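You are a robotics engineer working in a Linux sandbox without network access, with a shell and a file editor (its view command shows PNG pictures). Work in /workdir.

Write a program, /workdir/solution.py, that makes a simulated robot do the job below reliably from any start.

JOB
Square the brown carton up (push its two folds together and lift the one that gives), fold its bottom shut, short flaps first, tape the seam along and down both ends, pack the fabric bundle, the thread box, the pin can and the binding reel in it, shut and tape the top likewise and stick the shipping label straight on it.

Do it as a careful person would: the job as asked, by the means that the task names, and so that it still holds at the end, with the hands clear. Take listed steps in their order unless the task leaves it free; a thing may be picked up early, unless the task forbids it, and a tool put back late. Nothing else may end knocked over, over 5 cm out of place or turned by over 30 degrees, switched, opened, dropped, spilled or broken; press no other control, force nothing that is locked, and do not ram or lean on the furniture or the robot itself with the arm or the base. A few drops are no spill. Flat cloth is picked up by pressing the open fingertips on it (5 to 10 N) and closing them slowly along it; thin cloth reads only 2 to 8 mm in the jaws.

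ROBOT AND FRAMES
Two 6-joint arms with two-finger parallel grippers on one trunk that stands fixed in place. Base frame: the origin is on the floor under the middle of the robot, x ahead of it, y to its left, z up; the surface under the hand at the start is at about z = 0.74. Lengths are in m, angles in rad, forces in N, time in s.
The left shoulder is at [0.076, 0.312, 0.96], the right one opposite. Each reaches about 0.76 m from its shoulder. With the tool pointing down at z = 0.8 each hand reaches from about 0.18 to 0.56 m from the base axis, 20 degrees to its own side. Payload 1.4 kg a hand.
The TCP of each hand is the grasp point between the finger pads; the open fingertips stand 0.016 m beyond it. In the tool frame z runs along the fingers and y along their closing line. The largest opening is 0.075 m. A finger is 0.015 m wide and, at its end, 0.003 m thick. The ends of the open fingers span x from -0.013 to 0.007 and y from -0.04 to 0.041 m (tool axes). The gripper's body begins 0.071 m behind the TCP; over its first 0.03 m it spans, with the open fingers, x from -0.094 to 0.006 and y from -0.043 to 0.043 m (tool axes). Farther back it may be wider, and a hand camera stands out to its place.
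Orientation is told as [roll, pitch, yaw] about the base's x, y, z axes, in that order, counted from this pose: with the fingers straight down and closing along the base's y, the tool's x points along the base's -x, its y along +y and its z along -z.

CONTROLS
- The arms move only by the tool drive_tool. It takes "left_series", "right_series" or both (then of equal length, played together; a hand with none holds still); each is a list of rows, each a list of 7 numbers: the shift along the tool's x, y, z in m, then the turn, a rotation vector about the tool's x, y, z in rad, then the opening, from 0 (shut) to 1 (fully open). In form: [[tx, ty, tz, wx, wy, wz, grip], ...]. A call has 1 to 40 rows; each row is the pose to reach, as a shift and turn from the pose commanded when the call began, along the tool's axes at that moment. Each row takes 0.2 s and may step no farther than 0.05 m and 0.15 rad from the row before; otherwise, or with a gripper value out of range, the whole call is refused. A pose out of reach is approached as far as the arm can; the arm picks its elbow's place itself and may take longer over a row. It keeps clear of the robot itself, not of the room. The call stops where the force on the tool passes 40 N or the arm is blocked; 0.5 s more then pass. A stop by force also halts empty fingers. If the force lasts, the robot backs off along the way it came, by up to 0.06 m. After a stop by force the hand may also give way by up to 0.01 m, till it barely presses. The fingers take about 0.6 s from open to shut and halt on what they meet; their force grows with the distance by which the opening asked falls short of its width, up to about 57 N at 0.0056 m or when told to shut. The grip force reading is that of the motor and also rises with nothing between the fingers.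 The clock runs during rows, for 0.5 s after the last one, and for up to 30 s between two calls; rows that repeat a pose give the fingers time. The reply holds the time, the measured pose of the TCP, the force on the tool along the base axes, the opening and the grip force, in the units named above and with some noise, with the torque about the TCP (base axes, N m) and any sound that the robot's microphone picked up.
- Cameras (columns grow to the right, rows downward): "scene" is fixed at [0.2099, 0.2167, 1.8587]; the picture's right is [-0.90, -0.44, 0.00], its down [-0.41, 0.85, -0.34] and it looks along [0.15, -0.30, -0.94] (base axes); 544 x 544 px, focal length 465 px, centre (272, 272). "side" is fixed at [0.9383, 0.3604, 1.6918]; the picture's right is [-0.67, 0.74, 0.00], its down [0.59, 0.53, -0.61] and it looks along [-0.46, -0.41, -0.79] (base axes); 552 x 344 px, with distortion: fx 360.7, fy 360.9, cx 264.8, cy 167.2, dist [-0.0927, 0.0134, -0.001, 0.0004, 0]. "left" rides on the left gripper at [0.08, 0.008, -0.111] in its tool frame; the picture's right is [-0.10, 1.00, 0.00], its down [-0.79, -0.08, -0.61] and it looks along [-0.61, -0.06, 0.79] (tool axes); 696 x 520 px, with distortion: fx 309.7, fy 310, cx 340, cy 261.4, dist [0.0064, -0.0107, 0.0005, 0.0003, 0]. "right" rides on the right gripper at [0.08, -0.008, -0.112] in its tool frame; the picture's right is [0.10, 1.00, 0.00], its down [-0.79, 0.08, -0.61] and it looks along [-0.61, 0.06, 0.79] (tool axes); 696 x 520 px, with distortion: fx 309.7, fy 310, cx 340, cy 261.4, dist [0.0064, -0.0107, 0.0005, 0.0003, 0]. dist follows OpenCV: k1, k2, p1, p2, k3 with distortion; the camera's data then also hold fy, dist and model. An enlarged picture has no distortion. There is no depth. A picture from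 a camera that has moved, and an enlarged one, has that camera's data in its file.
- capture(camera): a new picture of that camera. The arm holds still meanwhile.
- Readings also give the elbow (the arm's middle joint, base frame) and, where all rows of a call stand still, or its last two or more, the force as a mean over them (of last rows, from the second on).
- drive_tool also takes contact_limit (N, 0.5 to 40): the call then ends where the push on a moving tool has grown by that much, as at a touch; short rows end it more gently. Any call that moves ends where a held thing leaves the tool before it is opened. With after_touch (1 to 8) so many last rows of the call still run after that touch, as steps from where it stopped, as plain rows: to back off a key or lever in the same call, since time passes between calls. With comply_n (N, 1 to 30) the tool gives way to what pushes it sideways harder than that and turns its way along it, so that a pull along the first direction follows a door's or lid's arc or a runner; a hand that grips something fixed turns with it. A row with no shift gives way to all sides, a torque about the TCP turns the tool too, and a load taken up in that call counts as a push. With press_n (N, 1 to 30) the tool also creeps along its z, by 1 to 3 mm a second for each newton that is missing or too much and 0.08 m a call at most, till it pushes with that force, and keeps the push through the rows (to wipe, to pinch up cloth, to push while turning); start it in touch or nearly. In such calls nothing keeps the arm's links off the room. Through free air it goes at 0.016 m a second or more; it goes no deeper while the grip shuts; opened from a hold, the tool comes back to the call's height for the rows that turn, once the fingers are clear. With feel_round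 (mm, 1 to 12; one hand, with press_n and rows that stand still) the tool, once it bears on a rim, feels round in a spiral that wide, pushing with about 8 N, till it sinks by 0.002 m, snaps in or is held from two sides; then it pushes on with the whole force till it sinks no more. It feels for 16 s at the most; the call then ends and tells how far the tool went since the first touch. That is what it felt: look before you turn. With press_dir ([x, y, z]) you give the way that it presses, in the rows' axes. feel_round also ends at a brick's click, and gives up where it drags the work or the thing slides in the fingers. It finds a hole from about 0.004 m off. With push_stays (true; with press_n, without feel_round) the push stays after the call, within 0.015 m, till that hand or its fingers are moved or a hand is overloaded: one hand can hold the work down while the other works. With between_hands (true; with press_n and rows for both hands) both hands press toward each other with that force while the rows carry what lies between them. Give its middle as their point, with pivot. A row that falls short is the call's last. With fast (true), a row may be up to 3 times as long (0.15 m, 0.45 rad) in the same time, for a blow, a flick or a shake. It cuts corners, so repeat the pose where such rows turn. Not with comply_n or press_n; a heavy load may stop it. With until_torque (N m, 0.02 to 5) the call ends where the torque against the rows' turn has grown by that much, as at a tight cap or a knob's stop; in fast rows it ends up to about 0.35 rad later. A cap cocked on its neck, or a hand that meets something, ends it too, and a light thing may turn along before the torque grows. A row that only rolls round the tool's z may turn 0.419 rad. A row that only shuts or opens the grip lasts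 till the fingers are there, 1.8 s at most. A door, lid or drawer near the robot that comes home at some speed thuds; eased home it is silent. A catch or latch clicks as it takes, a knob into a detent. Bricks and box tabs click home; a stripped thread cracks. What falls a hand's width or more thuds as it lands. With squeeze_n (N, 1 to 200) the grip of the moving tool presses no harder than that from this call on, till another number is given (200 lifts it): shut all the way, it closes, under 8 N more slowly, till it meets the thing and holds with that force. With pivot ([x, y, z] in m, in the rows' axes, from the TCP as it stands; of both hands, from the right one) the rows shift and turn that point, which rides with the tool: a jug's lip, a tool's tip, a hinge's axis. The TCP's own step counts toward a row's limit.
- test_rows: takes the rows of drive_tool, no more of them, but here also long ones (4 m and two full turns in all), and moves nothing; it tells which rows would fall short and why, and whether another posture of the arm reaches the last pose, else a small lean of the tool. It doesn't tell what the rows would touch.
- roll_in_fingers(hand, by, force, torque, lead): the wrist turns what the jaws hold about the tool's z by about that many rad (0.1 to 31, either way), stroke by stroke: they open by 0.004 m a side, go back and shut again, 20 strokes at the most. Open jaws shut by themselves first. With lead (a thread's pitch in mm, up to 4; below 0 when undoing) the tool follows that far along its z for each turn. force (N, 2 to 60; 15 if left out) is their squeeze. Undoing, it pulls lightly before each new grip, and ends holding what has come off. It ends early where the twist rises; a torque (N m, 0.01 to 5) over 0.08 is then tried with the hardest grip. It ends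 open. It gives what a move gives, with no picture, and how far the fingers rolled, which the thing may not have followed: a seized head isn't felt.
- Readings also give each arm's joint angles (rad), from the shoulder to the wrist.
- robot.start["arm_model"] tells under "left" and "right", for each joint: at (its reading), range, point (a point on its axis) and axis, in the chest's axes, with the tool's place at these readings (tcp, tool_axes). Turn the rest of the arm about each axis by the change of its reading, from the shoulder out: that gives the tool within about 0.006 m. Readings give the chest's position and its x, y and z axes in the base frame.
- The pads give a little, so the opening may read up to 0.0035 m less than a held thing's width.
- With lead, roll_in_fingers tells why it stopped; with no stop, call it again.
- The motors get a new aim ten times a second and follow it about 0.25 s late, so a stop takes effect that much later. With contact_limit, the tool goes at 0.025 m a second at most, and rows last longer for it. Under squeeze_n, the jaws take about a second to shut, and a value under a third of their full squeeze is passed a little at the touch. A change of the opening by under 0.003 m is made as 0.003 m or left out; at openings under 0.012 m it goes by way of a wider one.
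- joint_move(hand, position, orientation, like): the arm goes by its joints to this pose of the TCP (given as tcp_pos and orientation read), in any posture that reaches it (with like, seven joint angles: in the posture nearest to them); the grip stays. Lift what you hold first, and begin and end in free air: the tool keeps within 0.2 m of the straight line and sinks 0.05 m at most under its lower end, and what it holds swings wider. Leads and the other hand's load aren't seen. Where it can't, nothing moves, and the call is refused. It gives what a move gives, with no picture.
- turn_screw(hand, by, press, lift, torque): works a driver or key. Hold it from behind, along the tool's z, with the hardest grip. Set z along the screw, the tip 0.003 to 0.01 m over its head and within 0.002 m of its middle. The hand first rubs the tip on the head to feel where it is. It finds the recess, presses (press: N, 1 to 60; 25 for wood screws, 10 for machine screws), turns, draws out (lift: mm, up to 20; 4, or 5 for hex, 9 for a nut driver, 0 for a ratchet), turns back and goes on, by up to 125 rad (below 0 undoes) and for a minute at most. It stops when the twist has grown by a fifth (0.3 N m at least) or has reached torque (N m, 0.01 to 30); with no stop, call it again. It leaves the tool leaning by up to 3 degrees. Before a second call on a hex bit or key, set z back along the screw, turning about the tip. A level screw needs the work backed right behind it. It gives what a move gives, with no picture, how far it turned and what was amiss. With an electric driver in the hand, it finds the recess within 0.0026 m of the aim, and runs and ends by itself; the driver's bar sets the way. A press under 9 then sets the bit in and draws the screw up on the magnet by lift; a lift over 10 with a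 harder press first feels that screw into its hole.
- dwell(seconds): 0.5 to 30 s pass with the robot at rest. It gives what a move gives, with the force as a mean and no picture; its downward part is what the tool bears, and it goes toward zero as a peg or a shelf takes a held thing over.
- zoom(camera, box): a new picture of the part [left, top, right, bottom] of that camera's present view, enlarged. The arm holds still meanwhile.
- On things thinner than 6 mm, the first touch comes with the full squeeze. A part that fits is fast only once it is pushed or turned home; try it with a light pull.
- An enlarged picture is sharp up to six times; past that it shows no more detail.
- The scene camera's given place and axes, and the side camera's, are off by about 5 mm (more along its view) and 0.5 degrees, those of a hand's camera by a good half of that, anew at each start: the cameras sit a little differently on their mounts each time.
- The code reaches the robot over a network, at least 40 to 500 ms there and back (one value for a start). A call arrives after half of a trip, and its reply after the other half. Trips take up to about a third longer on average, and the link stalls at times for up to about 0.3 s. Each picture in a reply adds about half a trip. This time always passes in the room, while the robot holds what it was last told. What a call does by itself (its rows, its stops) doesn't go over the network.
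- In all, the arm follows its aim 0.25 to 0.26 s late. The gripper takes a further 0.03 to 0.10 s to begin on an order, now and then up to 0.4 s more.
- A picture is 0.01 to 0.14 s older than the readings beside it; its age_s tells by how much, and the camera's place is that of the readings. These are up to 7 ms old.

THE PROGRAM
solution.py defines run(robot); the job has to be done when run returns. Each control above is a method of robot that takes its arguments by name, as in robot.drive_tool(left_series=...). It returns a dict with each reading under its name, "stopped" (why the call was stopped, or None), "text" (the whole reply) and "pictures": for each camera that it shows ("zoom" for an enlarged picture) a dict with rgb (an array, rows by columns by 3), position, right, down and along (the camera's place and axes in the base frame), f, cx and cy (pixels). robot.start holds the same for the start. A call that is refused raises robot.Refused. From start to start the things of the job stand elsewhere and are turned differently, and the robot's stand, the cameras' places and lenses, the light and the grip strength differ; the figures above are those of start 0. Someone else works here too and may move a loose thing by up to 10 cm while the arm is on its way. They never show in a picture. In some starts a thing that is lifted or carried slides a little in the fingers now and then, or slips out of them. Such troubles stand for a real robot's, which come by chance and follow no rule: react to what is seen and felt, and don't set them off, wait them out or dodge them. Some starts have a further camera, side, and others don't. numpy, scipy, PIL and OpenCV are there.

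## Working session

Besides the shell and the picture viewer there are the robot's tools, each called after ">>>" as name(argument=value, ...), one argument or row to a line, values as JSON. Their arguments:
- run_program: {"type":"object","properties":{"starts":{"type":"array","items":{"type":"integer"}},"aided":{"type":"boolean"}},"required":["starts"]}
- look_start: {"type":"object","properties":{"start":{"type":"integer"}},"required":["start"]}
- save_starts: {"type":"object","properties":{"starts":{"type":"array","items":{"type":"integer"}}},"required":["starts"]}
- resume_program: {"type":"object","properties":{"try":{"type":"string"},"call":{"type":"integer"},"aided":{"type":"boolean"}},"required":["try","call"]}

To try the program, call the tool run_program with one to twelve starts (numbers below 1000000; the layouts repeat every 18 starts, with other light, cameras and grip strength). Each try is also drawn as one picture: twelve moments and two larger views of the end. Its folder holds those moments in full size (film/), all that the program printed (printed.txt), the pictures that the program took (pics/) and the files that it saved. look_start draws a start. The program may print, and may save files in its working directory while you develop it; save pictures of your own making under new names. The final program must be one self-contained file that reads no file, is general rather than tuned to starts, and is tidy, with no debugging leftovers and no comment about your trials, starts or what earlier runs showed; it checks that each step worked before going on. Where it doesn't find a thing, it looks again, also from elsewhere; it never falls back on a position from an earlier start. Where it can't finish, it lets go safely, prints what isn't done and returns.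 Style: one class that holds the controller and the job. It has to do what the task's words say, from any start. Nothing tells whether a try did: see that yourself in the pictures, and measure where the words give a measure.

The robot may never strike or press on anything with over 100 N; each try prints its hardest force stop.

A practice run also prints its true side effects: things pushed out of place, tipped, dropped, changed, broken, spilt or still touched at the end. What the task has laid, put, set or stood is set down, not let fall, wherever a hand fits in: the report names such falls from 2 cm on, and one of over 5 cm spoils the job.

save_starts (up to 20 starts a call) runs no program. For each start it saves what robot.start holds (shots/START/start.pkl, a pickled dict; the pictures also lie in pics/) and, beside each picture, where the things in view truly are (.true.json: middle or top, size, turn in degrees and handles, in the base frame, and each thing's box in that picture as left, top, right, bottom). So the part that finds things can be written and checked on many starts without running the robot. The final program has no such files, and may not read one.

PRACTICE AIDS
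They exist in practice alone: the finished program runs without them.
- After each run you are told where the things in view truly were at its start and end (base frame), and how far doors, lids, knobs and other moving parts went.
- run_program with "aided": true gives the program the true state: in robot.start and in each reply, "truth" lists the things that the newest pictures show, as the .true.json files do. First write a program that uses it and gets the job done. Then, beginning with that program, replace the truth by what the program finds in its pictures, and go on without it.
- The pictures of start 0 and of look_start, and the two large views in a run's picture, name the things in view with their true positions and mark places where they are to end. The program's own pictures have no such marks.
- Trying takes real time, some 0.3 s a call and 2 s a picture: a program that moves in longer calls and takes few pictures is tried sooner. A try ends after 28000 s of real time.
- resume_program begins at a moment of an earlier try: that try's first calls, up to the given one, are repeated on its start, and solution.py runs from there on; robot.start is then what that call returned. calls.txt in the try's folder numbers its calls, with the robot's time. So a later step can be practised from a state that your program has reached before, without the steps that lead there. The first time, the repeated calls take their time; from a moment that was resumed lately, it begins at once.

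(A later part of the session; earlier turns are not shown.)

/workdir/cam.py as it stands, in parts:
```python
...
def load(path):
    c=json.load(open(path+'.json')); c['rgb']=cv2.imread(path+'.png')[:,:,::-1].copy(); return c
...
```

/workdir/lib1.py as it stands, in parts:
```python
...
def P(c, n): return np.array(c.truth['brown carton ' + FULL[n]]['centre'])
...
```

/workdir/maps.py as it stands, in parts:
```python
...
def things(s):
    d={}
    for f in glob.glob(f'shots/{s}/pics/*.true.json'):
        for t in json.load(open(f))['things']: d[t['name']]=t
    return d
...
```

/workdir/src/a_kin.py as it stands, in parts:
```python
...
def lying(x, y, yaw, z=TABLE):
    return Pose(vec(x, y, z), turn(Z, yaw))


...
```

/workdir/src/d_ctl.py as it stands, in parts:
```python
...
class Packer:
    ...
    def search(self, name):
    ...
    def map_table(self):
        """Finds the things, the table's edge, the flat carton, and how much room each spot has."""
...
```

```bash
cd /workdir; for f in e7 e13 e14 e18 e20 e21 e22 e23 e29 e30 e10; do echo "#### $f"; cat $f.py; done; cat mk.py dry.py
```

```text
#### e7
def run(robot):
    c = Ctl(robot); resume(c,CMD,0); c.grip={'left':.5,'right':.02}; c.call('capture',camera='scene')
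    hp=piv(c,'lbf'); corner=hp+[-.075,.078,0]
    R=frame([np.cos(.66),-.05,-np.sin(.66)],x=[0,0,-1])
    c.jgo('left',(view('left',corner,.19,R),R,1)); zoom_at(c,'left',corner,.04); zoom_at(c,'left',corner+[0,-.078,-.1],.2)
    R=frame([.35,-.25,-1],x=[-1,.5,0]); p=hp+[-.058,.02,0]
    c.jgo('left',WT('left',p+[-.04,.03,.05],R),WT('left',p+[0,0,.03],R))
    for f in (0,2,4,6,8):
        a=np.radians(now(c,'lbf'))
        if a>.5: break
        c.go('left',WT('left',hp+[-.058*np.cos(a),.02,-.058*np.sin(a)],R,[0,0,-f]),v=.01); print(f,A(c,'lbf','fbf','bbf','lw'),tip(c,'left').round(3),end=''); S(c,'left')
    c.go('left',WT('left',p+[0,0,.03],R)); print(A(c,'lbf'))
    c.save()
#### e13
def run(robot):
    c = Ctl(robot); resume(c,CMD,0); c.grip={'left':0,'right':0}; c.call('capture',camera='scene')
    c.play({k:c.line(k,[(c.cmd[k][0]+[.01,0,.02],),(c.cmd[k][0]+[.025,0,.02],),(c.cmd[k][0]+[.025,0,.003],)],v=.01) for k in SIDE}); CC(c)
    c.play({k:c.line(k,[(None,None,.5)]) for k in SIDE}); CC(c,'open')
    H={'left':piv(c,'lbf'),'right':piv(c,'rbf')}; print(H, piv(c,'fbf'), piv(c,'bbf'))
    def RF(k,t): return frame([.25,-SIDE[k]*np.tan(np.radians(t)),-1],x=-X)
    def arc(k,a,r=.055,off=.006):
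        a=np.radians(a); u=np.array([0,-SIDE[k]*np.sin(a),np.cos(a)]); n=np.array([0,SIDE[k]*np.cos(a),np.sin(a)])
        return H[k]+[-.02,0,0]+u*r+n*off,n
    c.play({k:c.line(k,[(c.cmd[k][0]+[0,0,.065],RF(k,10)),WT(k,arc(k,0,.1,.04)[0],RF(k,30)),WT(k,arc(k,0,.055,.025)[0],RF(k,30))]) for k in SIDE}); CC(c,'out')
    def to(aa,t,fk=1):
        c.play({k:c.line(k,[WT(k,arc(k,a)[0],RF(k,t),-arc(k,a)[1]*fk*min(a,55)/57*.27/.055) for a in aa],v=.01) for k in SIDE}); CC(c,aa[-1]); S(c,'left','right')
    to((0,15,30,45),30); to((60,75,90),30); to((75,60,45,30),30,0); to((45,60,75,90,105,120),25); to((105,90,75,60),30,0)
    c.save()
#### e14
def run(robot):
    c = Ctl(robot); resume(c,CMD,0); c.grip={'left':.5,'right':.5}; c.call('capture',camera='scene')
    H={'left':flap(c,'lbf'),'right':flap(c,'rbf')}; print(H)
    def RF(k,t): return frame([.25,-SIDE[k]*np.tan(np.radians(t)),-1],x=-X)
    def to(aa,t,f):
        c.play({k:c.line(k,[WT(k,farc(H[k],a,u=-.02*SIDE[k])[0],RF(k,t),-farc(H[k],a)[1]*f) for a in aa],v=.01) for k in SIDE}); CC(c,aa[-1]); S(c,'left','right')
    to((75,90,105,120),20,4); to((135,145),8,4); to((120,90,60),20,0)
    c.play({k:c.line(k,[(c.cmd[k][0]+[0,.05*SIDE[k],.08],)]) for k in SIDE}); CC(c,'free'); c.call('dwell',seconds=5); CC(c)
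    H={'left':flap(c,'fbf'),'right':flap(c,'bbf')}
    if H['left'][0][0]<.3: return
    R={'left':frame([1,-.6,-1],x=-X),'right':frame([.5,.7,-1],x=-X)}
    c.play({k:c.line(k,[WT(k,farc(H[k],0,.11,.03)[0]+[0,.04*SIDE[k],0],R[k]),WT(k,farc(H[k],0,.058,.025)[0],R[k])]) for k in SIDE}); CC(c,'out')
    def to(aa,bb,f):
        c.play({k:c.line(k,[WT(k,farc(H[k],a,.058)[0],R[k],-farc(H[k],a)[1]*f*min(1,a/25)) for a in v],v=.01) for k,v in (('left',aa),('right',bb))}); CC(c,(aa[-1],bb[-1])); S(c,'left','right')
    to((0,15,30),(0,15,30),7); to((45,60),(45,60),7)
    zoom_at(c,'side',[.46,0,.92],.2)
    c.save()
#### e18
def run(robot):
    c = Ctl(robot); resume(c,CMD,0); c.grip={'left':.02,'right':.02}; c.call('capture',camera='scene')
    a,b=flap(c,'lbf'),flap(c,'rbf'); C=(a[0]+b[0])/2; e=unit(a[0]-b[0]); F=flap(c,'fbf'); B=flap(c,'bbf'); m=F[1]
    RA=frame(m*.15+e*.15-Z,x=-m); pa=C-m*.028; RH=frame(m*.3+e*.3-Z,x=-m)
    def PB(be,back=0,g=None,t=.9,f=0):
        u=np.sin(np.radians(be))*B[1]+np.cos(np.radians(be))*Z; R=frame(-u*np.cos(t)-e*np.sin(t),x=u)
        return W('left',B[0]+u*.055+e*.083-R[:,2]*back,R,-Z*f,g)
    def p0(back,g): return PB(0,back)[0],PB(10)[1],g
    c.play({'right':c.jline('right',[WT('right',pa+[0,-.03,.09],RH,g=1),WT('right',pa+[0,0,.04],RA,g=1)]),'left':c.jline('left',[p0(.06,.6)])}); CC(c,'out')
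    c.go('right',WT('right',pa+[0,0,-.016],RA,[0,0,-4],1),v=.01); CC(c,'hold')
    c.go('left',p0(0,.6),v=.015); c.go('left',PB(10,0,0)); CC(c,'pinch'); c.go('left',PB(25,f=2),PB(40,f=3),PB(52,f=3),v=.01); CC(c,52); E(c,'left')
    RR=frame([.8,.8,-1],x=-X); RL=frame([.5,-.9,-1],x=-X)
    c.go('right',WT('right',pa+[0,-.01,.09],RH,g=1),WT('right',pa+[-.03,-.10,.13],RR,g=.02),WT('right',farc(F,0,.11,.04,-.06)[0],RR),WT('right',farc(F,0,.058,.03,-.02)[0],RR)); CC(c,'off')
    c.go('left',PB(70,f=3)); CC(c,70); c.go('left',PB(50),PB(35,0,.5),PB(35,.05,.5)); CC(c,'rel')
    F=flap(c,'fbf'); B=flap(c,'bbf'); b0=now(c,'bbf')
    c.go('left',WT('left',farc(B,b0,.058,.05,-.06)[0]+Z*.03,RL),WT('left',farc(B,b0,.058,.025,-.02)[0],RL)); CC(c,'pre')
    for aa,bb in (((0,10,20),(b0,b0+10,b0+20)),((35,50),(b0+30,75)),((70,90),(85,90))):
        c.play({'right':c.line('right',[WT('right',farc(F,a,.058,u=-.01)[0],RR,-farc(F,a)[1]*min(a/10,5)) for a in aa],v=.01),
                'left':c.line('left',[WT('left',farc(B,a,.058,u=-.01)[0],RL,-farc(B,a)[1]*min((a-b0)/10,5)) for a in bb],v=.01)}); CC(c,aa[-1]); S(c,'left','right')
    zoom_at(c,'side',[.46,0,.92],.2)
    c.save()
#### e20
def run(robot):
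    c = Ctl(robot); resume(c,CMD,0); c.grip={'left':0,'right':.02}; c.call('capture',camera='scene'); h='left'
    c.go('right',(c.cmd['right'][0]+[-.03,-.1,.03],))
    def PF(H,be,t,sg,r,ue,back=0,g=None,f=0):
        u=np.sin(np.radians(be))*H[1]+np.cos(np.radians(be))*Z; t=np.radians(t); R=frame(-u*np.cos(t)-e*np.sin(t),x=sg*(e*np.cos(t)-u*np.sin(t)))
        return W(h,H[0]+u*r+e*ue-R[:,2]*back,R,-Z*f,g)
    B=flap(c,'bbf'); e=np.cross(B[1],Z); a=(B,)
    c.go(h,PF(B,81,52,-1,.055,.083,f=8),v=.01); CC(c,'85'); S(c,h)
    c.go(h,PF(B,60,52,-1,.055,.083,f=2),PF(B,52,52,-1,.055,.083,g=.0),PF(B,52,52,-1,.055,.083,g=.3),PF(B,52,52,-1,.055,.083,.06,.3)); CC(c,'rel')
    F=flap(c,'fbf'); e=np.cross(Z,F[1])
    c.jgo(h,PF(F,0,65,1,.06,.086,.07,.6)); c.go(h,PF(F,0,65,1,.06,.086,0,.6),v=.015); c.go(h,(None,None,0)); CC(c,'pinch'); E(c,h)
    for be,f in ((25,4),(50,6),(72,7),(88,8)):
        c.go(h,PF(F,be-10,65,1,.06,.086,f=f),PF(F,be,65,1,.06,.086,f=f),v=.01); CC(c,be); E(c,h)
    c.go(h,PF(F,60,65,1,.06,.086,f=2),PF(F,42,65,1,.06,.086),PF(F,42,65,1,.06,.086,g=.3),PF(F,42,65,1,.06,.086,.06,.3)); CC(c,'rel')
    F=flap(c,'fbf'); B=flap(c,'bbf'); C=(F[0]+B[0])/2; m=F[1]; e=np.cross(Z,m); print(C)
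    RH=frame(-Z-e*.9,x=e); p=C+e*.045
    c.go(h,WT(h,p+Z*.09+e*.03,RH,g=1),WT(h,p+Z*.07,RH,g=1))
    for z,f in ((.03,0),(.02,4),(.004,4),(.004,9),(.004,14),(.004,20)):
        c.go(h,WT(h,p+Z*z,RH,-Z*f,g=1),v=.008); CC(c,f); S(c,h)
    zoom_at(c,'side',[.46,0,.92],.2)
    c.save()
#### e21
def run(robot):
    c = Ctl(robot); resume(c,CMD,0); c.grip={'left':1,'right':.02}; h='right'
    G=yawR(29); P0=np.array([.6405,-.185,.769])+G@[-.045,0,0]; R=G@GG(25,0)
    c.jgo(h,(P0+[-.05,-.04,.14],R,.7),(P0+[0,0,.05],R,.7)); c.go(h,(P0+[0,0,.002],R),v=.015)
    c.go(h,(None,None,0)); c.go(h,(P0+[0,0,.03],R),(P0+[0,-.06,.1],R),v=.015)
    G=yawR(85); P1=np.array([.54,-.35,.769]); R=G@GG(25,0)
    c.go(h,(P1+[0,0,.1],R)); c.go(h,(P1+[0,0,.003],R),v=.01); c.go(h,(None,None,.7)); c.go(h,(P1+[0,0,.09],R))
    R=G@GG(15,1); P2=P1+G@[.005,0,0]
    c.jgo(h,(P2+[0,0,.09],R)); c.call('capture',camera='right');TT(c,'red tape gun')
    c.go(h,(P2+[0,0,.002],R),v=.015); c.go(h,(None,None,0)); c.go(h,(P2+[0,0,.03],R),(P2+[-.06,-.03,.13],R),v=.015); E(c,h)
    C=np.array([.4875,.006,.906]); psi=-59; s=yawR(psi)@X
    c.jgo(h,WG(C+s*.2+Z*0,psi,0),WG(C+s*.15-Z*.04,psi,0)); GS(c); c.call('capture',camera='right'); GTr(c); CC(c)
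    zoom_at(c,'side',C+s*.1,.18)
    c.save()
#### e22
def run(robot):
    c = Ctl(robot); resume(c,CMD,0); c.grip={'left':1,'right':0}; h='right'
    g=Gun(c,[.4865,.005,.906],-59)
    g.go((.135,-.045,0)); g.o[1:]-=(g.pos()-[0,0,-.045])[1:]; g.go((.125,-.045,0),(.110,-.045,0,-6),tag='press')
    uw=g.pos()[0]
    g.go((uw,-.02,0,-5,1)); g.go((uw,0,0,-4,1)); zoom_at(c,'side',g.C+g.s*.1,.1); g.go((uw,.012,0,-2,1)); g.go((uw-.01,.018,0,-1,0)); g.go((uw-.015,.018,0,-1,-5))
    g.go((.06,.018,0,-1,-5)); g.go((.02,.018,0,-1,-5))
    CC(c); zoom_at(c,'side',g.C+g.s*.1,.1)
    p,R=c.pose('left'); c.go('left',(p,R),(p+[-.01,.015,.05],R),v=.01); CC(c,'left up')
    c.save()
#### e23
def run(robot):
    c = Ctl(robot); resume(c,CMD,0); c.grip={'left':1,'right':0}; h='right'
    g=Gun(c,[.4855,.005,.906],-59); g.o=np.array([0,.006,.009])
    c.jgo('left',([.3,.25,1.03],frame([1,0,-1],x=-X)),([.22,.55,1.03],frame([.3,.5,-1],x=-Y)))
    g.go((-.005,.017,10,0,-1.5)); g.go((-.03,.017,25,0,-2.5)); g.go((-.06,.017,40,0,-4)); g.go((-.092,.017,55,0,-4))
    g.go((-.108,.016,55,0,-1)); g.go((-.12,.005,55,0,0)); zoom_at(c,'scene',g.C-g.s*.1,.1); g.go((-.121,-.04,55,0,0)); CC(c)
    g.go((-.125,-.04,35,0,0));
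    g.go((-.15,-.04,35,0,0)); g.go((-.17,.02,35,0,0)); zoom_at(c,'scene',g.C-g.s*.1,.1); zoom_at(c,'side',g.C-g.s*.1,.1)
    c.save()
#### e29
def run(robot):
    c = Ctl(robot); resume(c,CMD,0); c.grip={'left':0,'right':0}; c.call('capture',camera='scene')
    def SQ(k,x,z,d=0,f=0,al=52,ph=50):
        a=np.radians(al); u=rot(Y,np.radians(ph))@X; R=frame(-SIDE[k]*Y*np.cos(a)+u*np.sin(a),x=-u)@rot(Z,np.pi/2*SIDE[k])
        return WT(k,np.array([x,0,z])+SIDE[k]*Y*(.108+d),R,-SIDE[k]*Y*f+Z*f*.07,0)
    def B(*w,v=.01): c.play({k:c.line(k,[SQ(k,*a) for a in w],v=v,w=.06) for k in SIDE})
    def Q(tag):
        t=c.truth['brown carton']; print(tag,t['centre'],t['yaw'],t['tilt'],*[f"{tip(c,k).round(3)}" for k in SIDE])
    c.play({k:c.jline(k,[SQ(k,.44,.88,.04)]) for k in SIDE}); B((.44,.88,0,0),(.44,.88,0,7)); Q('sq')
    B((.44,.91,0,7),v=.006); Q('up'); B((.44,.945,0,7),v=.004); Q('up'); 
    B((.46,.93,0,7),(.49,.905,0,7),v=.006); Q('dn'); B((.515,.862,0,7),v=.006); Q('dn')
    B((.515,.862,0,0),(.515,.87,.04)); Q('off'); B((.42,1.0,.12),v=.03)
    h='right'; R0_=frame(yawR(20)@X,y=-Z); Ra=lambda a: rot(Y,np.radians(a))@R0_
    c.call('capture',camera='scene'); g=P(c,'ftf')+[-.012,0,0]; print(g)
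    c.jgo(h,(g-Ra(22)[:,2]*.08+[-.0,-.05,.03],Ra(30),.8),(g-Ra(22)[:,2]*.07,Ra(22),.8)); c.go(h,(g,Ra(22)),v=.015); E(c,h); CC(c)
    c.go(h,(None,None,0)); CC(c,'shut'); E(c,h)
    for a,p in ((30,g+[0,0,.03]),(50,[.44,0,.93]),(80,[.5,0,.92]),(92,[.53,0,.90]),(92,[.53,0,.88])):
        c.go(h,(np.array(p),Ra(a)),v=.02); CC(c,a)
    E(c,h); c.go(h,(None,None,.6)); CC(c,'open'); c.go(h,(np.array([.5,-.02,.97]),Ra(70))); CC(c)
    c.save()
#### e30
def run(robot):
    c = Ctl(robot); resume(c,CMD,0); c.grip={'left':1,'right':0}; h='right'
    g=Gun(c,[.4855,.005,.906],-59); g.o=np.array([0,.006,0])
    c.jgo('left',([.3,.25,1.03],frame([1,0,-1],x=-X)),([.22,.55,1.03],frame([.3,.5,-1],x=-Y))); c.call('capture',camera='scene')
    g.go((-.005,.017,10,0,-6)); g.go((-.03,.017,25,0,-6)); g.go((-.06,.017,40,0,-6)); g.go((-.092,.017,55,0,-6))
    g.go((-.108,.016,55,0,-3)); g.go((-.12,.005,55,0,0)); g.go((-.121,-.04,55,0,0)); zoom_at(c,'side',g.C-g.s*.1,.1)
    for ga in (45,38,31,24): g.go((-.123,-.04,ga,0,0))
    zoom_at(c,'side',g.C-g.s*.1,.1)
    g.go((-.15,-.04,24,0,0)); g.go((-.17,.02,35,0,0)); zoom_at(c,'side',g.C-g.s*.1,.1)
    c.save()
#### e10
def run(robot):
    c = Ctl(robot); resume(c,CMD,0); c.grip={'left':1,'right':0}; h='right'; psi=-70; s=yawR(psi)@X
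    for gam,x,f,d in ((55,.51,9,-1),(0,.56,14,1)):
        r0=np.array([x,-.085 if d<0 else 0,.764])
        c.go(h,WG(r0+[0,0,.04],psi,gam))
        c.go(h,WG(r0,psi,gam,[0,0,-f]),v=.01); GS(c,'down'); c.call('dwell',seconds=1)
        for u in (.03,.06):
            c.go(h,WG(r0+d*s*u,psi,gam,[0,0,-f]),v=.005); GS(c,u)
        c.go(h,WG(r0+d*s*.06+[0,0,.03],psi,gam),v=.008); GS(c,'up'); zoom_at(c,'side',r0,.15); GTr(c)
    c.save()
#!/usr/bin/env python3
"""mk.py exp.py [run call]: build solution.py; with run+call embeds the commanded poses at that call as CMD"""
import sys,pickle,glob
s=open('lib0.py').read()+open('lib1.py').read()+open('geo.py').read()
if len(sys.argv)>2:
    a=sys.argv[2].split('_'); d=glob.glob(f'runs/{int(a[0]):03d}_start'+(a[1] if len(a)>1 else '*'))[0]; log=pickle.load(open(d+'/log.pkl','rb')); n=int(sys.argv[3]); e=log[n-1] if n>0 else log[-1]
    s+='CMD='+repr({h:(v[0].tolist(),v[1].tolist()) for h,v in e[2].items()})+'\n'
    print(d,len(log),open(d+'/calls.txt').read().splitlines()[-1])
open('solution.py','w').write(s+open(sys.argv[1]).read())
#!/usr/bin/env python3
"""dry.py start: run solution.py on a perfect kinematic robot (reach warnings only)"""
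import sys,pickle,numpy as np,os
ns={}; exec(open('solution.py').read(),ns)
import glob
TRUTH=[]
if len(sys.argv)>2:
    d={}
    for n,r,c in pickle.load(open(glob.glob(f'runs/{int(sys.argv[2]):03d}_start{sys.argv[1]}')[0]+'/log.pkl','rb'))[:int(sys.argv[3]) if len(sys.argv)>3 else None]: d.update({t['name']:t for t in r.get('truth',[])})
    TRUTH=list(d.values())
class Rb:
    class Refused(Exception): pass
    def __init__(s,n):
        s.start=pickle.load(open(f'shots/{n}/start.pkl','rb')); s.s=dict(s.start)
        s.p={h:(np.array(s.s[h+'_tcp_pos']),ns['rpy2R'](s.s[h+'_orientation'])) for h in ('left','right')}
        if 'CMD' in ns:
            s.p={h:(np.array(v[0]),np.array(v[1])) for h,v in ns['CMD'].items()}; s.upd(); s.start=dict(s.s)
    def upd(s):
        for h,(p,R) in s.p.items():
            q=ns['ik'](h,p,R)[0]; s.s.update({h+'_tcp_pos':p,h+'_orientation':ns['R2rpy'](R),h+'_joint angles':np.insert(q,2,0)})
        s.s.update(stopped=None,text='')
    def drive_tool(s,**k):
        for h in s.p:
            if h+'_series' in k:
                a=np.array(k[h+'_series']); d=np.diff(np.vstack([np.zeros(7),a]),axis=0)
                if np.linalg.norm(d[:,:3],axis=1).max()>.05: print('LONG ROW')
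                p,R=s.p[h]; s.p[h]=(p+R@a[-1,:3],R@ns['Rot'].from_rotvec(a[-1,3:6]).as_matrix())
        g=ns['gap'](*[ns['arm_spheres'](h,*s.p[h],.075*k.get(h+'_series',[[.3]])[-1][-1]) for h in s.p]); s.k=s.__dict__.get('k',0)+1
        if g[0]<.04: print('gap',s.k,g)
        s.upd(); return dict(s.s)
    def __getattr__(s,n):
        return lambda **k: {**s.s,'pictures':{**s.start['pictures'],'zoom':s.start['pictures']['scene']},'truth':TRUTH,'stopped':None}
import builtins; pr=builtins.print
ns['print']=lambda *a,**k: pr(*a,**k) if a and any(w in str(a[0]) for w in ('WARN','LONG')) else None
os.chdir('/workdir'); r=Rb(int(sys.argv[1])); os.chdir('/tmp'); ns['run'](r); pr('dry ok')
```

```bash
cd /workdir; python3 - <<'E'
import pickle,json
d=pickle.load(open('runs/060_start9/cal.pkl','rb'))
print(type(d),len(d))
for e in d[:7]:
    r=e[-1] if isinstance(e,tuple) else e
    print([ (k,v['rgb'].shape,v['f'],v['cx'],v['cy']) for k,v in r['pictures'].items()])
s=pickle.load(open('shots/9/start.pkl','rb')); print({k:v['rgb'].shape for k,v in s['pictures'].items()})
for t in d[0][-1]['truth'] if isinstance(d[0],tuple) else d[0]['truth']: print({k:v for k,v in t.items() if k!='box'})
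E
head -12 runs/060_start9/calls.txt | cut -c1-150
```

```text
<class 'list'> 23
1 3.6 s drive_tool
2 3.8 s capture
3 4.0 s capture
4 4.2 s zoom
5 4.4 s zoom
6 4.6 s zoom
7 11.3 s drive_tool
8 11.4 s capture
9 15.6 s drive_tool
10 15.7 s capture
11 18.4 s drive_tool
12 18.6 s captureTraceback (most recent call last):
  File "<stdin>", line 6, in <module>
TypeError: 'NoneType' object is not subscriptable
```

```bash
cd /workdir; cat e31.py; python3 - <<'E'
import pickle,json
d=pickle.load(open('runs/060_start9/cal.pkl','rb'))
for e in d[:7]:
    print([type(x).__name__ if not isinstance(x,str) else x for x in e], [ (x['rgb'].shape,x['f'],x['cx'],x['cy']) for x in e if isinstance(x,dict) and 'rgb' in x])
s=pickle.load(open('shots/9/start.pkl','rb')); print({k:v['rgb'].shape for k,v in s['pictures'].items()})
l=pickle.load(open('runs/058_start5/log.pkl','rb'))
for t in l[-1][1]['truth']: print({k:v for k,v in t.items() if k not in('box',)} if t['name'] in ('brown carton','brown carton left wall','brown carton front top flap') or 'carton' not in t['name'] else t['name'])
E
```

```text
def run(robot):
    c = Ctl(robot); rng=np.random.default_rng(1)
    def park(h): return np.array([.174,.545*SIDE[h],1.]),yawR(65*SIDE[h])@DOWN,1
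    c.play({h:c.jline(h,[park(h)]) for h in SIDE}); c.call('capture',camera='scene')
    t=c.truth['brown carton']; C=np.array(t['centre'])+yawR(t['yaw'])@X*.078; out=[]
    for P,half in ((C,.25),(C+[0,.33,0],.26),(C+[.03,-.33,0],.3)):
        r=zoom_at(c,'scene',P,half); out.append(('scene',r['pictures']['zoom'],r.get('truth'),None))
    for h in SIDE:
        n=0
        while n<10:
            az=rng.uniform(-100,20)*SIDE[h]; R=yawR(az)@rot(Y,np.radians(rng.uniform(-35,25)))@DOWN@rot(Z,np.radians(rng.uniform(-110,110)))
            p=view(h,C,rng.uniform(.33,.42),R)
            if ik(h,p,R)[1]<.1 or p[2]<.88 or p[0]<.25 or (R@CAM_Z[h])[2]>-.6: continue
            n+=1; c.jgo(h,(p,R,1)); r=c.call('capture',camera=h); out.append((h,r['pictures'][h],r.get('truth'),(c.q(h),ik(h,p,R)[0],c.pose(h))))
        c.jgo(h,park(h))
    pickle.dump(out,open('cal.pkl','wb'))
['scene', 'dict', 'list', 'NoneType'] [((544, 544, 3), 1280.3, 352.7, 243.4)]
['scene', 'dict', 'list', 'NoneType'] [((544, 544, 3), 1224.3, 646.1, 209.0)]
['scene', 'dict', 'list', 'NoneType'] [((544, 544, 3), 1078.4, 43.9, 305.5)]
['left', 'dict', 'list', 'tuple'] [((520, 696, 3), 309.7, 340.0, 261.4)]
['left', 'dict', 'list', 'tuple'] [((520, 696, 3), 309.7, 340.0, 261.4)]
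['left', 'dict', 'list', 'tuple'] [((520, 696, 3), 309.7, 340.0, 261.4)]
['left', 'dict', 'list', 'tuple'] [((520, 696, 3), 309.7, 340.0, 261.4)]
{'scene': (544, 544, 3), 'right': (520, 696, 3), 'left': (520, 696, 3), 'side': (344, 552, 3)}
{'name': 'brown carton', 'centre': [0.527, 0.008, 0.785], 'size': [0.203, 0.087, 0.004], 'yaw': -89.0, 'tilt': 90, 'foot_top_z': [0.742, 0.829]}
{'name': 'fabric bundle', 'centre': [0.415, 0.359, 0.756], 'size': [0.104, 0.053, 0.033], 'yaw': 75.0, 'tilt': 0, 'foot_top_z': [0.74, 0.773]}
{'name': 'thread box', 'centre': [0.518, 0.42, 0.755], 'size': [0.09, 0.046, 0.03], 'yaw': -93.0, 'tilt': 0, 'foot_top_z': [0.74, 0.77]}
{'name': 'pin can', 'centre': [0.436, -0.169, 0.753], 'size': [0.052, 0.052, 0.026], 'yaw': -144.0, 'tilt': 0, 'foot_top_z': [0.74, 0.766]}
{'name': 'binding reel', 'centre': [0.436, -0.315, 0.757], 'size': [0.055, 0.054, 0.034], 'yaw': 59.0, 'tilt': 0, 'foot_top_z': [0.74, 0.774]}
{'name': 'shipping label', 'centre': [0.635, 0.4, 0.815], 'size': [0.076, 0.114, 0.0], 'yaw': -76.0, 'tilt': 0, 'foot_top_z': [0.814, 0.816]}
{'name': 'brown carton front top flap', 'centre': [0.526, 0.008, 0.869], 'handles': [[0.526, 0.008, 0.9]], 'moves': 'turns', 'axis': [0.02, -1.0, 0.0], 'pivot': [0.527, 0.008, 0.829], 'now': 0.8, 'shut_open': [90.0, 0.0]}
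brown carton right top flap
brown carton back top flap
brown carton left top flap
brown carton right wall
brown carton back wall
{'name': 'brown carton left wall', 'centre': [0.444, 0.109, 0.785], 'moves': 'turns', 'axis': [0.0, 0.0, -1.0], 'pivot': [0.366, 0.105, 0.785], 'now': 89.8, 'shut_open': [90.0, 0.0]}
brown carton front bottom flap
brown carton right bottom flap
brown carton back bottom flap
```

```bash
cd /workdir; cat e8.py; ls runs/025_start5 runs/027_start5 2>/dev/null | head -30; cat runs/025_start5/printed.txt | cut -c1-220 | head -30; python3 - <<'E'
import pickle
for n in range(18):
    import json,glob
    t={}
    for f in glob.glob(f'shots/{n}/**/*.true.json',recursive=True):
        d=json.load(open(f)); d=d if isinstance(d,list) else d.get('things',d)
        for x in d: t[x['name']]=x
    g=lambda k: (t[k].get('centre',t[k].get('middle'))[:2],t[k].get('yaw',t[k].get('turn'))) if k in t else None
    print(n,g('shipping label'),g('brown carton'))
E
```

```text
def run(robot):
    c = Ctl(robot); resume(c,CMD,0); c.grip={'left':.5,'right':.02}; c.call('capture',camera='scene')
    p,R=c.pose('right')
    c.go('right',(p+[0,-.02,.05],R),(p+[-.05,-.2,.15],R))
    x=.495; TIP=np.array([.007,0,.016])
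    def tp(): return c.pose('left')[0]+c.pose('left')[1]@TIP
    def WL(p,R,F=(0,0,0)): return W('left',p-R@TIP,R,F,.5)
    R2=frame([0.1,-0.4,-1], x=[-.1,-1,0]); yb=.0555
    def arc(a,f,yb,fy=0):
        a=np.radians(a); p=np.array([x,yb+.203*np.cos(a),.742+.203*np.sin(a)]); d=np.array([0,fy,-f])
        c.play({'left': c.line('left', [WL(p,R2,d)],v=.008,w=.06)})
        print(A(c,'lw'),tp().round(3),piv(c,'rw'),end=''); S(c,'left')
    arc(120,3,yb); arc(125,3,yb+.08,1); yb=piv(c,'rw')[1]
    for a in (135,145,155): arc(a,3,yb)
    for a in (140,125,110,95,80,65): arc(a,0,yb)
    c.go('left',(c.pose('left')[0]+[0,.04,.04],)); T(c)
    c.save()
runs/025_start5:
calls.txt
film.png
log.pkl
printed.txt
solution.py

runs/027_start5:
calls.txt
film.png
log.pkl
printed.txt
solution.py
lw=38.4 [0.491 0.22  0.864]   l p [0.491 0.23  0.878] F [ 0.2 -9.1 -3.8]   r p [ 0.497 -0.105  0.755] F [ 0.5  7.3 -1.8]
lw=58.9 [0.49  0.165 0.916]   l p [0.49  0.177 0.928] F [ 1.4 -7.8 -6.4]   r p [ 0.499 -0.11   0.752] F [-1.   2.7 -2.1]
lw=77.6 [0.494 0.107 0.943]   l p [0.494 0.119 0.955] F [ 0.5 -4.1 -5.4]   r p [ 0.502 -0.113  0.75 ] F [-0.8  1.2 -2.6]
lw=94.1 [0.492 0.05  0.951]   l p [0.491 0.062 0.963] F [ 0.  -1.4 -4.2]   r p [ 0.503 -0.114  0.749] F [-0.9  0.1 -3. ]
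lw=108.9 [ 0.491 -0.001  0.945]   l p [0.491 0.012 0.956] F [ 0.9 -1.7 -5.4]   r p [ 0.503 -0.116  0.749] F [-1.1 -0.5 -3.6]
lw=95.1 [0.499 0.05  0.952]   l p [0.499 0.063 0.964] F [-0.3  0.8 -0.8]   r p [ 0.504 -0.117  0.748] F [-1.1 -1.2 -3.9]
lw=78.6 [0.501 0.106 0.944]   l p [0.501 0.118 0.956] F [-0.1 -0.2 -1.6]   r p [ 0.504 -0.117  0.748] F [-1.1 -1.2 -3.9]
lw=61.7 [0.498 0.158 0.92 ]   l p [0.498 0.17  0.933] F [-0.4 -0.2  0. ]   r p [ 0.504 -0.117  0.748] F [-1.1 -1.2 -3.9]
lw=47.4 [0.496 0.199 0.889]   l p [0.496 0.212 0.902] F [ 0.1 -0.   0.8]   r p [ 0.504 -0.117  0.749] F [-1.1 -1.2 -3.9]
lw=39.5 lw=39.5 lw=39.5 14  C [0.504, 0.161, 0.742] -91.0 0 bbf=-0 bw=140 lbf=0 ltf=0 lw=40 rbf=1 rtf=0 rw=40
0 ([0.575, 0.243], -98.0) ([0.461, 0.054], -98.0)
1 ([0.538, 0.452], -113.0) ([0.429, 0.179], -57.0)
2 ([0.65, 0.255], -96.0) ([0.49, 0.083], -75.0)
3 ([0.659, 0.099], -133.0) ([0.545, -0.106], -126.0)
4 ([0.672, 0.247], -115.0) ([0.449, 0.078], -89.0)
5 ([0.635, 0.4], -76.0) ([0.499, 0.164], -90.0)
6 ([0.576, 0.357], -85.0) ([0.505, 0.148], -85.0)
7 ([0.507, 0.485], -78.0) ([0.461, 0.269], -78.0)
8 ([0.597, 0.444], -77.0) ([0.551, 0.139], -111.0)
9 ([0.543, 0.277], -90.0) ([0.456, 0.074], -90.0)
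10 ([0.591, 0.464], -86.0) ([0.516, 0.256], -86.0)
11 ([0.479, 0.455], -91.0) ([0.536, 0.155], -112.0)
12 ([0.625, 0.311], -92.0) ([0.529, 0.113], -92.0)
13 ([0.608, 0.281], -102.0) ([0.491, -0.038], -88.0)
14 ([0.696, 0.252], -69.0) ([0.516, 0.067], -67.0)
15 ([0.587, 0.174], -102.0) ([0.459, -0.006], -102.0)
16 ([0.599, 0.268], -98.0) ([0.484, 0.08], -98.0)
17 ([0.596, 0.237], -97.0) ([0.473, 0.062], -107.0)
```

```bash
cd /workdir; python3 - <<'E'
s=open('dr.py').read()
s=s.replace("    cache = f'/tmp","""    def search(name):
        import json, glob
        t = {x['name']: x for f in glob.glob(f'shots/{n}/**/*.true.json', recursive=True) for x in json.load(open(f))}
        t = t.get('red tape gun' if name == GUN else name) or (print(n, 'unknown', name) or {'centre': [.5, -.7], 'yaw': 0})
        P.things[name] = on(lying(*t['centre'][:2], t['yaw']), lying(-.03 * (name == GUN), -.018 * (name == GUN), 0, 0))
    P.search = search
    cache = f'/tmp""")
s=s.replace("    else: P.map_table();","    else: g['require'] = lambda *a: 0; P.map_table();")
open('dr.py','w').write(s)
E
python3 b.py get_bearings; export OMP_NUM_THREADS=1; time python3 dr.py 'make_room;open_carton;erect;square' 0 3 5 15
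```

```text
built 1424 linesmultiprocessing.pool.RemoteTraceback: 
"""
Traceback (most recent call last):
  File "/workdir/dr.py", line 30, in one
    else: g['require'] = lambda *a: 0; P.map_table(); pickle.dump(plain({k: getattr(P, k) for k in ('things', 'carton', 'edge', 'room', 'gun_home')}), open(cache, 'wb'))
                                       ~~~~~~~~~~~^^
  File "<string>", line 1056, in map_table
  File "<string>", line 1013, in survey
  File "/workdir/dr.py", line 24, in search
    t = {x['name']: x for f in glob.glob(f'shots/{n}/**/*.true.json', recursive=True) for x in json.load(open(f))}
         ~^^^^^^^^
TypeError: string indices must be integers, not 'str'
"""

The above exception was the direct cause of the following exception:

Traceback (most recent call last):
  File "/workdir/dr.py", line 59, in <module>
    for r in p.imap(one, [int(a) for a in args[1:]] or range(18)): print(r)
             ~~~~~~^^^^^^^^^^^^^^^^^^^^^^^^^^^^^^^^^^^^^^^^^^^^^^
TypeError: string indices must be integers, not 'str'

real	0m1.470s
user	0m2.553s
sys	0m0.218s
```

>>> run_program(
  starts=[0,3],
  aided=true,
)

```text
start 0: the program ran to its end; ended at 109 s after 71 calls; force stops 0; side effects: none; picture: runs/061_start0/film.png
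truly, at the start (base frame, m): brown carton middle [0.461, 0.054, 0.742], turned -98.0 degrees; fabric bundle middle [0.379, 0.241, 0.756], turned -48.0 degrees; brown carton inside top [0.424, 0.059, 0.821], turned -98.0 degrees; thread box middle [0.493, 0.341, 0.755], turned -98.0 degrees; pin can middle [0.317, -0.277, 0.753], turned -61.0 degrees; binding reel middle [0.306, -0.437, 0.757], turned 66.0 degrees; shipping label middle [0.575, 0.243, 0.815], turned -98.0 degrees; brown carton back bottom flap middle [0.358, -0.09, 0.751], turned to 0.0 degrees (shut 90.0, open 0.0); brown carton back wall middle [0.441, -0.1, 0.751], turned to 178.0 degrees (shut 90.0, open 0.0); brown carton front bottom flap middle [0.378, 0.065, 0.742], turned to 0.0 degrees (shut 90.0, open 0.0); brown carton left bottom flap middle [0.385, 0.088, 0.748], turned to 0.0 degrees (shut 90.0, open 0.0); brown carton back top flap middle [0.523, -0.111, 0.751], turned to 0.0 degrees (shut 90.0, open 0.0); brown carton left wall middle [0.464, 0.078, 0.748], turned to 2.0 degrees (shut 90.0, open 0.0); brown carton front top flap middle [0.544, 0.043, 0.742], turned to 0.0 degrees (shut 90.0, open 0.0); brown carton left top flap middle [0.543, 0.067, 0.748], turned to 0.0 degrees (shut 90.0, open 0.0); red tape gun middle [0.54, -0.334, 0.769], turned 2.0 degrees
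truly, at the end (base frame, m): brown carton middle [0.461, 0.054, 0.742], turned -98.0 degrees; fabric bundle middle [0.379, 0.241, 0.756], turned -48.0 degrees; brown carton inside top [0.424, 0.059, 0.821], turned -98.0 degrees; thread box middle [0.493, 0.341, 0.755], turned -98.0 degrees; pin can middle [0.317, -0.277, 0.753], turned -61.0 degrees; binding reel middle [0.306, -0.437, 0.757], turned 66.0 degrees; shipping label middle [0.575, 0.243, 0.815], turned -98.0 degrees
truly, parts that move: brown carton back bottom flap turns from 90 (shut) to 0 (open) degrees: 0 at the start, 0 to 0 on the way, 0 at the end; brown carton back wall turns from 90 (shut) to 0 (open) degrees: 178 at the start, 178 to 178 on the way, 178 at the end; brown carton front bottom flap turns from 90 (shut) to 0 (open) degrees: 0 at the start, 0 to 0 on the way, 0 at the end; brown carton left bottom flap turns from 90 (shut) to 0 (open) degrees: 0 at the start, 0 to 0 on the way, 0 at the end; brown carton back top flap turns from 90 (shut) to 0 (open) degrees: 0 at the start, 0 to 0 on the way, 0 at the end; brown carton left wall turns from 90 (shut) to 0 (open) degrees: 2 at the start, 2 to 2 on the way, 2 at the end; brown carton front top flap turns from 90 (shut) to 0 (open) degrees: 0 at the start, 0 to 0 on the way, 0 at the end; brown carton left top flap turns from 90 (shut) to 0 (open) degrees: 0 at the start, 0 to 0 on the way, 0 at the end

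start 3: the program ran to its end; ended at 80 s after 51 calls; force stops 0; side effects: none; picture: runs/061_start3/film.png
truly, at the start (base frame, m): brown carton middle [0.545, -0.106, 0.742], turned -126.0 degrees; fabric bundle middle [0.432, 0.191, 0.756], turned -159.0 degrees; brown carton inside top [0.514, -0.084, 0.821], turned -126.0 degrees; thread box middle [0.42, 0.054, 0.755], turned -120.0 degrees; pin can middle [0.344, -0.315, 0.753], turned -68.0 degrees; binding reel middle [0.292, -0.455, 0.757], turned 132.0 degrees; shipping label middle [0.659, 0.099, 0.815], turned -133.0 degrees; brown carton back bottom flap middle [0.386, -0.183, 0.751], turned to 0.0 degrees (shut 90.0, open 0.0); brown carton back wall middle [0.453, -0.232, 0.751], turned to 178.0 degrees (shut 90.0, open 0.0); brown carton front bottom flap middle [0.477, -0.057, 0.742], turned to 0.0 degrees (shut 90.0, open 0.0); brown carton left bottom flap middle [0.494, -0.04, 0.748], turned to 0.0 degrees (shut 90.0, open 0.0); brown carton back top flap middle [0.52, -0.281, 0.751], turned to 0.0 degrees (shut 90.0, open 0.0); brown carton left wall middle [0.558, -0.087, 0.748], turned to 2.0 degrees (shut 90.0, open 0.0); brown carton front top flap middle [0.612, -0.155, 0.742], turned to 0.0 degrees (shut 90.0, open 0.0); brown carton left top flap middle [0.623, -0.133, 0.748], turned to 0.0 degrees (shut 90.0, open 0.0)
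truly, at the end (base frame, m): brown carton middle [0.545, -0.106, 0.742], turned -126.0 degrees; fabric bundle middle [0.432, 0.191, 0.756], turned -159.0 degrees; brown carton inside top [0.514, -0.084, 0.821], turned -126.0 degrees; thread box middle [0.42, 0.054, 0.755], turned -120.0 degrees; pin can middle [0.344, -0.315, 0.753], turned -68.0 degrees; binding reel middle [0.292, -0.455, 0.757], turned 132.0 degrees; shipping label middle [0.659, 0.099, 0.815], turned -133.0 degrees; red tape gun middle [0.508, -0.516, 0.769], turned 3.0 degrees
truly, parts that move: brown carton back bottom flap turns from 90 (shut) to 0 (open) degrees: 0 at the start, 0 to 0 on the way, 0 at the end; brown carton back wall turns from 90 (shut) to 0 (open) degrees: 178 at the start, 178 to 178 on the way, 178 at the end; brown carton front bottom flap turns from 90 (shut) to 0 (open) degrees: 0 at the start, 0 to 0 on the way, 0 at the end; brown carton left bottom flap turns from 90 (shut) to 0 (open) degrees: 0 at the start, 0 to 0 on the way, 0 at the end; brown carton back top flap turns from 90 (shut) to 0 (open) degrees: 0 at the start, 0 to 0 on the way, 0 at the end; brown carton left wall turns from 90 (shut) to 0 (open) degrees: 2 at the start, 2 to 2 on the way, 2 at the end; brown carton front top flap turns from 90 (shut) to 0 (open) degrees: 0 at the start, 0 to 0 on the way, 0 at the end; brown carton left top flap turns from 90 (shut) to 0 (open) degrees: 0 at the start, 0 to 0 on the way, 0 at the end
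```

```bash
cd /workdir; cut -c1-170 runs/061_start0/log.txt | sed 's/C\[.*s2 $//' ; grep -v travel runs/061_start3/log.txt | tail -12| cut -c1-250; ls shots/0 shots/0/pics; head -c 200 shots/0/pics/*scene.true.json
```

```text
== get_bearings @0
1 travel  l[175 544 989] e[1 -1 -1] r0 o74.9 r[174 -543 988] e[0 2 -2] r0 o74.9  
2 park  l[175 544 990] e[1 -1 0] r0 o74.9  
3 park  r[172 -542 989] e[-2 3 -1] r1 o74.9  
7   SEEN fabric bundle [373 230] y131 true [379 241 756] y-48.0 t0
7   SEEN thread box [488 329] y81 true [493 341 755] y-98.0 t0
7   SEEN pin can [308 -289] y90 true [317 -277 753] y-61.0 t0
7   SEEN binding reel [294 -450] y0 true [306 -437 757] y66.0 t0
7   SEEN tape gun None None
7   SEEN shipping label [569 230] y-8 true [575 243 815] y-98.0 t0
9 travel  l[433 142 881] e[3 -1 -1] r1 o0.0 C[451 -23 746] y-8 t0 s2  
10   SEEN tape gun None None
11 travel  l[402 350 881] e[-2 -2 -1] r0 o0.0 C[451 -23 746] y-8 t0 s2  
12   SEEN tape gun None None
13 travel  l[378 546 884] e[1 0 2] r0 o0.0 C[451 -23 746] y-8 t0 s2  
14   SEEN tape gun None None
15 travel  l[558 164 877] e[1 -1 2] r1 o0.0 C[451 -23 746] y-8 t0 s2  
16   SEEN tape gun None None
17 travel  l[534 349 872] e[-1 -3 -3] r0 o0.0 C[451 -23 746] y-8 t0 s2  
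18   SEEN tape gun None None
19 travel  l[521 532 875] e[1 -1 0] r0 o0.0 C[451 -23 746] y-8 t0 s2  
20   SEEN tape gun None None
21 travel  l[174 545 988] e[0 0 -2] r0 o0.0 C[451 -23 746] y-8 t0 s2  
23 travel  r[430 -123 889] e[1 3 0] r1 o0.0 C[451 -23 746] y-8 t0 s2  
24   SEEN tape gun None true [540 -334 769] y2.0 t0
25 travel  r[408 -246 881] e[-3 -1 -3] r1 o0.0 C[451 -23 746] y-8 t0 s2  
26   SEEN tape gun [549 -340] y4 true [540 -334 769] y2.0 t0
27 travel  r[173 -543 987] e[-1 2 -3] r0 o0.0 C[451 -23 746] y-8 t0 s2  
28   SEEN C[443 -35 746] y-8.1 s2.0 up(0, 0, 0, 0) fit 0.80 true C[451 -23 746] y-8 t0 s2  0s
30 travel  l[360 131 886] e[-1 3 -1] r0 o0.0 C[451 -23 746] y-8 t0 s2  
32 travel  l[392 101 926] e[0 0 0] r0 o0.0 C[451 -23 746] y-8 t0 s2  
34 travel  l[443 55 959] e[-1 0 0] r0 o0.0 C[451 -23 746] y-8 t0 s2  
36 travel  l[350 -50 959] e[-3 -1 1] r0 o0.0 C[451 -23 746] y-8 t0 s2  
38 travel  l[339 63 928] e[0 0 -1] r0 o0.0 C[451 -23 746] y-8 t0 s2  
40 travel  l[442 34 881] e[-1 0 -1] r0 o0.0 C[451 -23 746] y-8 t0 s2  
42 travel  l[343 -41 953] e[-1 1 -2] r0 o0.0 C[451 -23 746] y-8 t0 s2  
44 travel  l[295 3 918] e[2 2 0] r0 o0.0 C[451 -23 746] y-8 t0 s2  
46 travel  l[175 542 989] e[1 -3 -1] r0 o0.0 C[451 -23 746] y-8 t0 s2  
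48 travel  r[433 -121 962] e[-2 2 1] r1 o0.0 C[451 -23 746] y-8 t0 s2  
50 travel  r[393 -115 866] e[0 0 -1] r0 o0.0 C[451 -23 746] y-8 t0 s2  
52 travel  r[379 -10 885] e[-1 2 1] r0 o0.0 C[451 -23 746] y-8 t0 s2  
54 travel  r[372 -88 872] e[-1 0 -1] r0 o0.0 C[451 -23 746] y-8 t0 s2  
56 travel  r[364 -170 916] e[-3 1 -4] r1 o0.0 C[451 -23 746] y-8 t0 s2  
58 travel  r[401 -30 893] e[-3 -1 -2] r0 o0.0 C[451 -23 746] y-8 t0 s2  
60 travel  r[341 -55 863] e[-2 1 1] r0 o0.0 C[451 -23 746] y-8 t0 s2  
62 travel  r[342 -17 954] e[-2 1 -2] r0 o0.0 C[451 -23 746] y-8 t0 s2  
64 travel  r[175 -546 991] e[1 -1 1] r0 o0.0 C[451 -23 746] y-8 t0 s2  
65   SEEN C[443 -35 746] y-8.0 s2.0 up(0, 0, 0, 0) fit 0.80 true C[451 -23 746] y-8 t0 s2  0s |95 |132 |165 |148 |151 |84 |115 |88 |158 |118 |117 |122 |161 |151 |82 |118 
  CAL {'left': array([-1. ,  0.3,  0.6,  2.3,  1.9,  1.6]), 'right': array([ 1.3, -0.5,  0.5, -1.2, -0.7, -0.7])} [-0.002  0.004  0.002 -0.01  -0.013 -0.035] 3s
70   SEEN fabric bundle [368 250] y134 true [379 241 756] y-48.0 t0
70   SEEN thread box [479 352] y83 true [493 341 755] y-98.0 t0
70   SEEN pin can [322 -267] y90 true [317 -277 753] y-61.0 t0
70   SEEN binding reel [314 -427] y0 true [306 -437 757] y66.0 t0
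70   SEEN tape gun [550 -312] y5 true [540 -334 769] y2.0 t0
70   SEEN shipping label [562 256] y-6 true [575 243 815] y-98.0 t0
71   SEEN C[446 -11 746] y-5.9 s2.0 up(0, 0, 0, 0) fit 0.80 true C[451 -23 746] y-8 t0 s2  0s
== end @71
7   SEEN shipping label [654 91] y-44 true [659 99 815] y-133.0 t0
8   SEEN C[491 -175 746] y-36.5 s2.0 up(0, 0, 0, 0) fit 0.89 true  0s
45   SEEN C[491 -175 746] y-36.5 s2.0 up(0, 0, 0, 0) fit 0.92 true C[499 -169 746] y-36 t0 s2  0s |126 |98 |133 |123 |110 |107 |102 |85 |121 |121 |158 |148 |100 |177 |75 |103 |226
  CAL {'left': array([ 0.3, -0.8,  1.4,  1.6,  1.4, -2.1]), 'right': array([-0.1, -1.1,  1.7,  0.5, -0.4,  0.4])} [-0.001  0.     0.003 -0.005 -0.003 -0.005] 5s
50   SEEN fabric bundle [424 190] y21 true [432 191 756] y-159.0 t0
50   SEEN thread box [413 54] y60 true [420 54 755] y-120.0 t0
50   SEEN pin can [336 -313] y90 true [344 -315 753] y-68.0 t0
50   SEEN binding reel [284 -452] y0 true [292 -455 757] y132.0 t0
50   SEEN tape gun [504 -508] y3 true [508 -516 769] y3.0 t0
50   SEEN shipping label [650 98] y-43 true [659 99 815] y-133.0 t0
51   SEEN C[490 -168 746] y-36.1 s2.0 up(0, 0, 0, 0) fit 0.91 true C[499 -169 746] y-36 t0 s2  0s
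== end @51
shots/0:
pics
start.pkl

shots/0/pics:
000_left.json
000_left.png
000_left.true.json
000_right.json
000_right.png
000_right.true.json
000_scene.json
000_scene.png
000_scene.true.json
000_side.json
000_side.png
000_side.true.json
{"time_s": 0.0, "things": [{"name": "brown carton", "centre": [0.461, 0.054, 0.742], "size": [0.203, 0.087, 0.004], "yaw": -98.0, "tilt": 0, "foot_top_z": [0.74, 0.743]}, {"name": "fabric bundle", "ce
```

```bash
cd /workdir; sed -i 's/for x in json.load(open(f))}/for x in json.load(open(f))["things"]}/' dr.py; cat cal3.py; OMP_NUM_THREADS=1 timeout 300 python3 cal3.py 2>&1 | tail -30; ls runs/061_start0/pics | head -5; cat runs/061_start0/pics/*031*left.json | head -c 600
```

```text
import pickle,cv2
from lib0 import *
for st in (9,3,7):
    o=pickle.load(open(f'runs/060_start{st}/cal.pkl','rb'))
    for h in SIDE:
        L=[a for a in o if a[0]==h]; V=np.max([a[1]['rgb'].max(2) for a in L],0); c=L[0][1]; p,R=L[0][3][2]
        A=np.array([c['right'],c['down'],c['along']])@R; cp=R.T@(np.array(c['position'])-p); out=[]
        for y in (-.039,.039):
            v=A@(np.array([.007,y,.016])-cp); u=v[:2]/v[2]*c['f']+[c['cx'],c['cy']]
            i,j=np.nonzero(V<125); k=(abs(j-u[0])<30)&(abs(i-u[1])<30); i,j=i[k],j[k]; k=i<=i.min()+1
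            out.append(((np.array([j[k].mean(),i.min()])-u)/c['f']*v[2]*1000).round(1))
        print(st,h,cp.round(3),A[2].round(2),round(c['f']),*out)
9 left [ 0.079  0.009 -0.112] [-0.61 -0.06  0.79] 310 [3.8 1.7] [2.6 1.8]
9 right [ 0.081 -0.009 -0.11 ] [-0.61  0.06  0.79] 310 [  6.  -13.8] [-3.1 -9.1]
3 left [ 0.081  0.008 -0.112] [-0.61 -0.06  0.79] 310 [-3.5 -4.7] [-13.   -8.8]
3 right [ 0.081 -0.008 -0.111] [-0.61  0.06  0.79] 310 [0.3 1.8] [-0.3  1.7]
7 left [ 0.08   0.008 -0.113] [-0.61 -0.06  0.79] 310 [-0.7 -0.6] [ 2.6 -0.8]
7 right [ 0.08  -0.007 -0.11 ] [-0.61  0.06  0.79] 310 [0.9 1.1] [-1.4  1. ]
000_left.json
000_left.png
000_right.json
000_right.png
000_scene.jsoncat: 'runs/061_start0/pics/*031*left.json': No such file or directory
```

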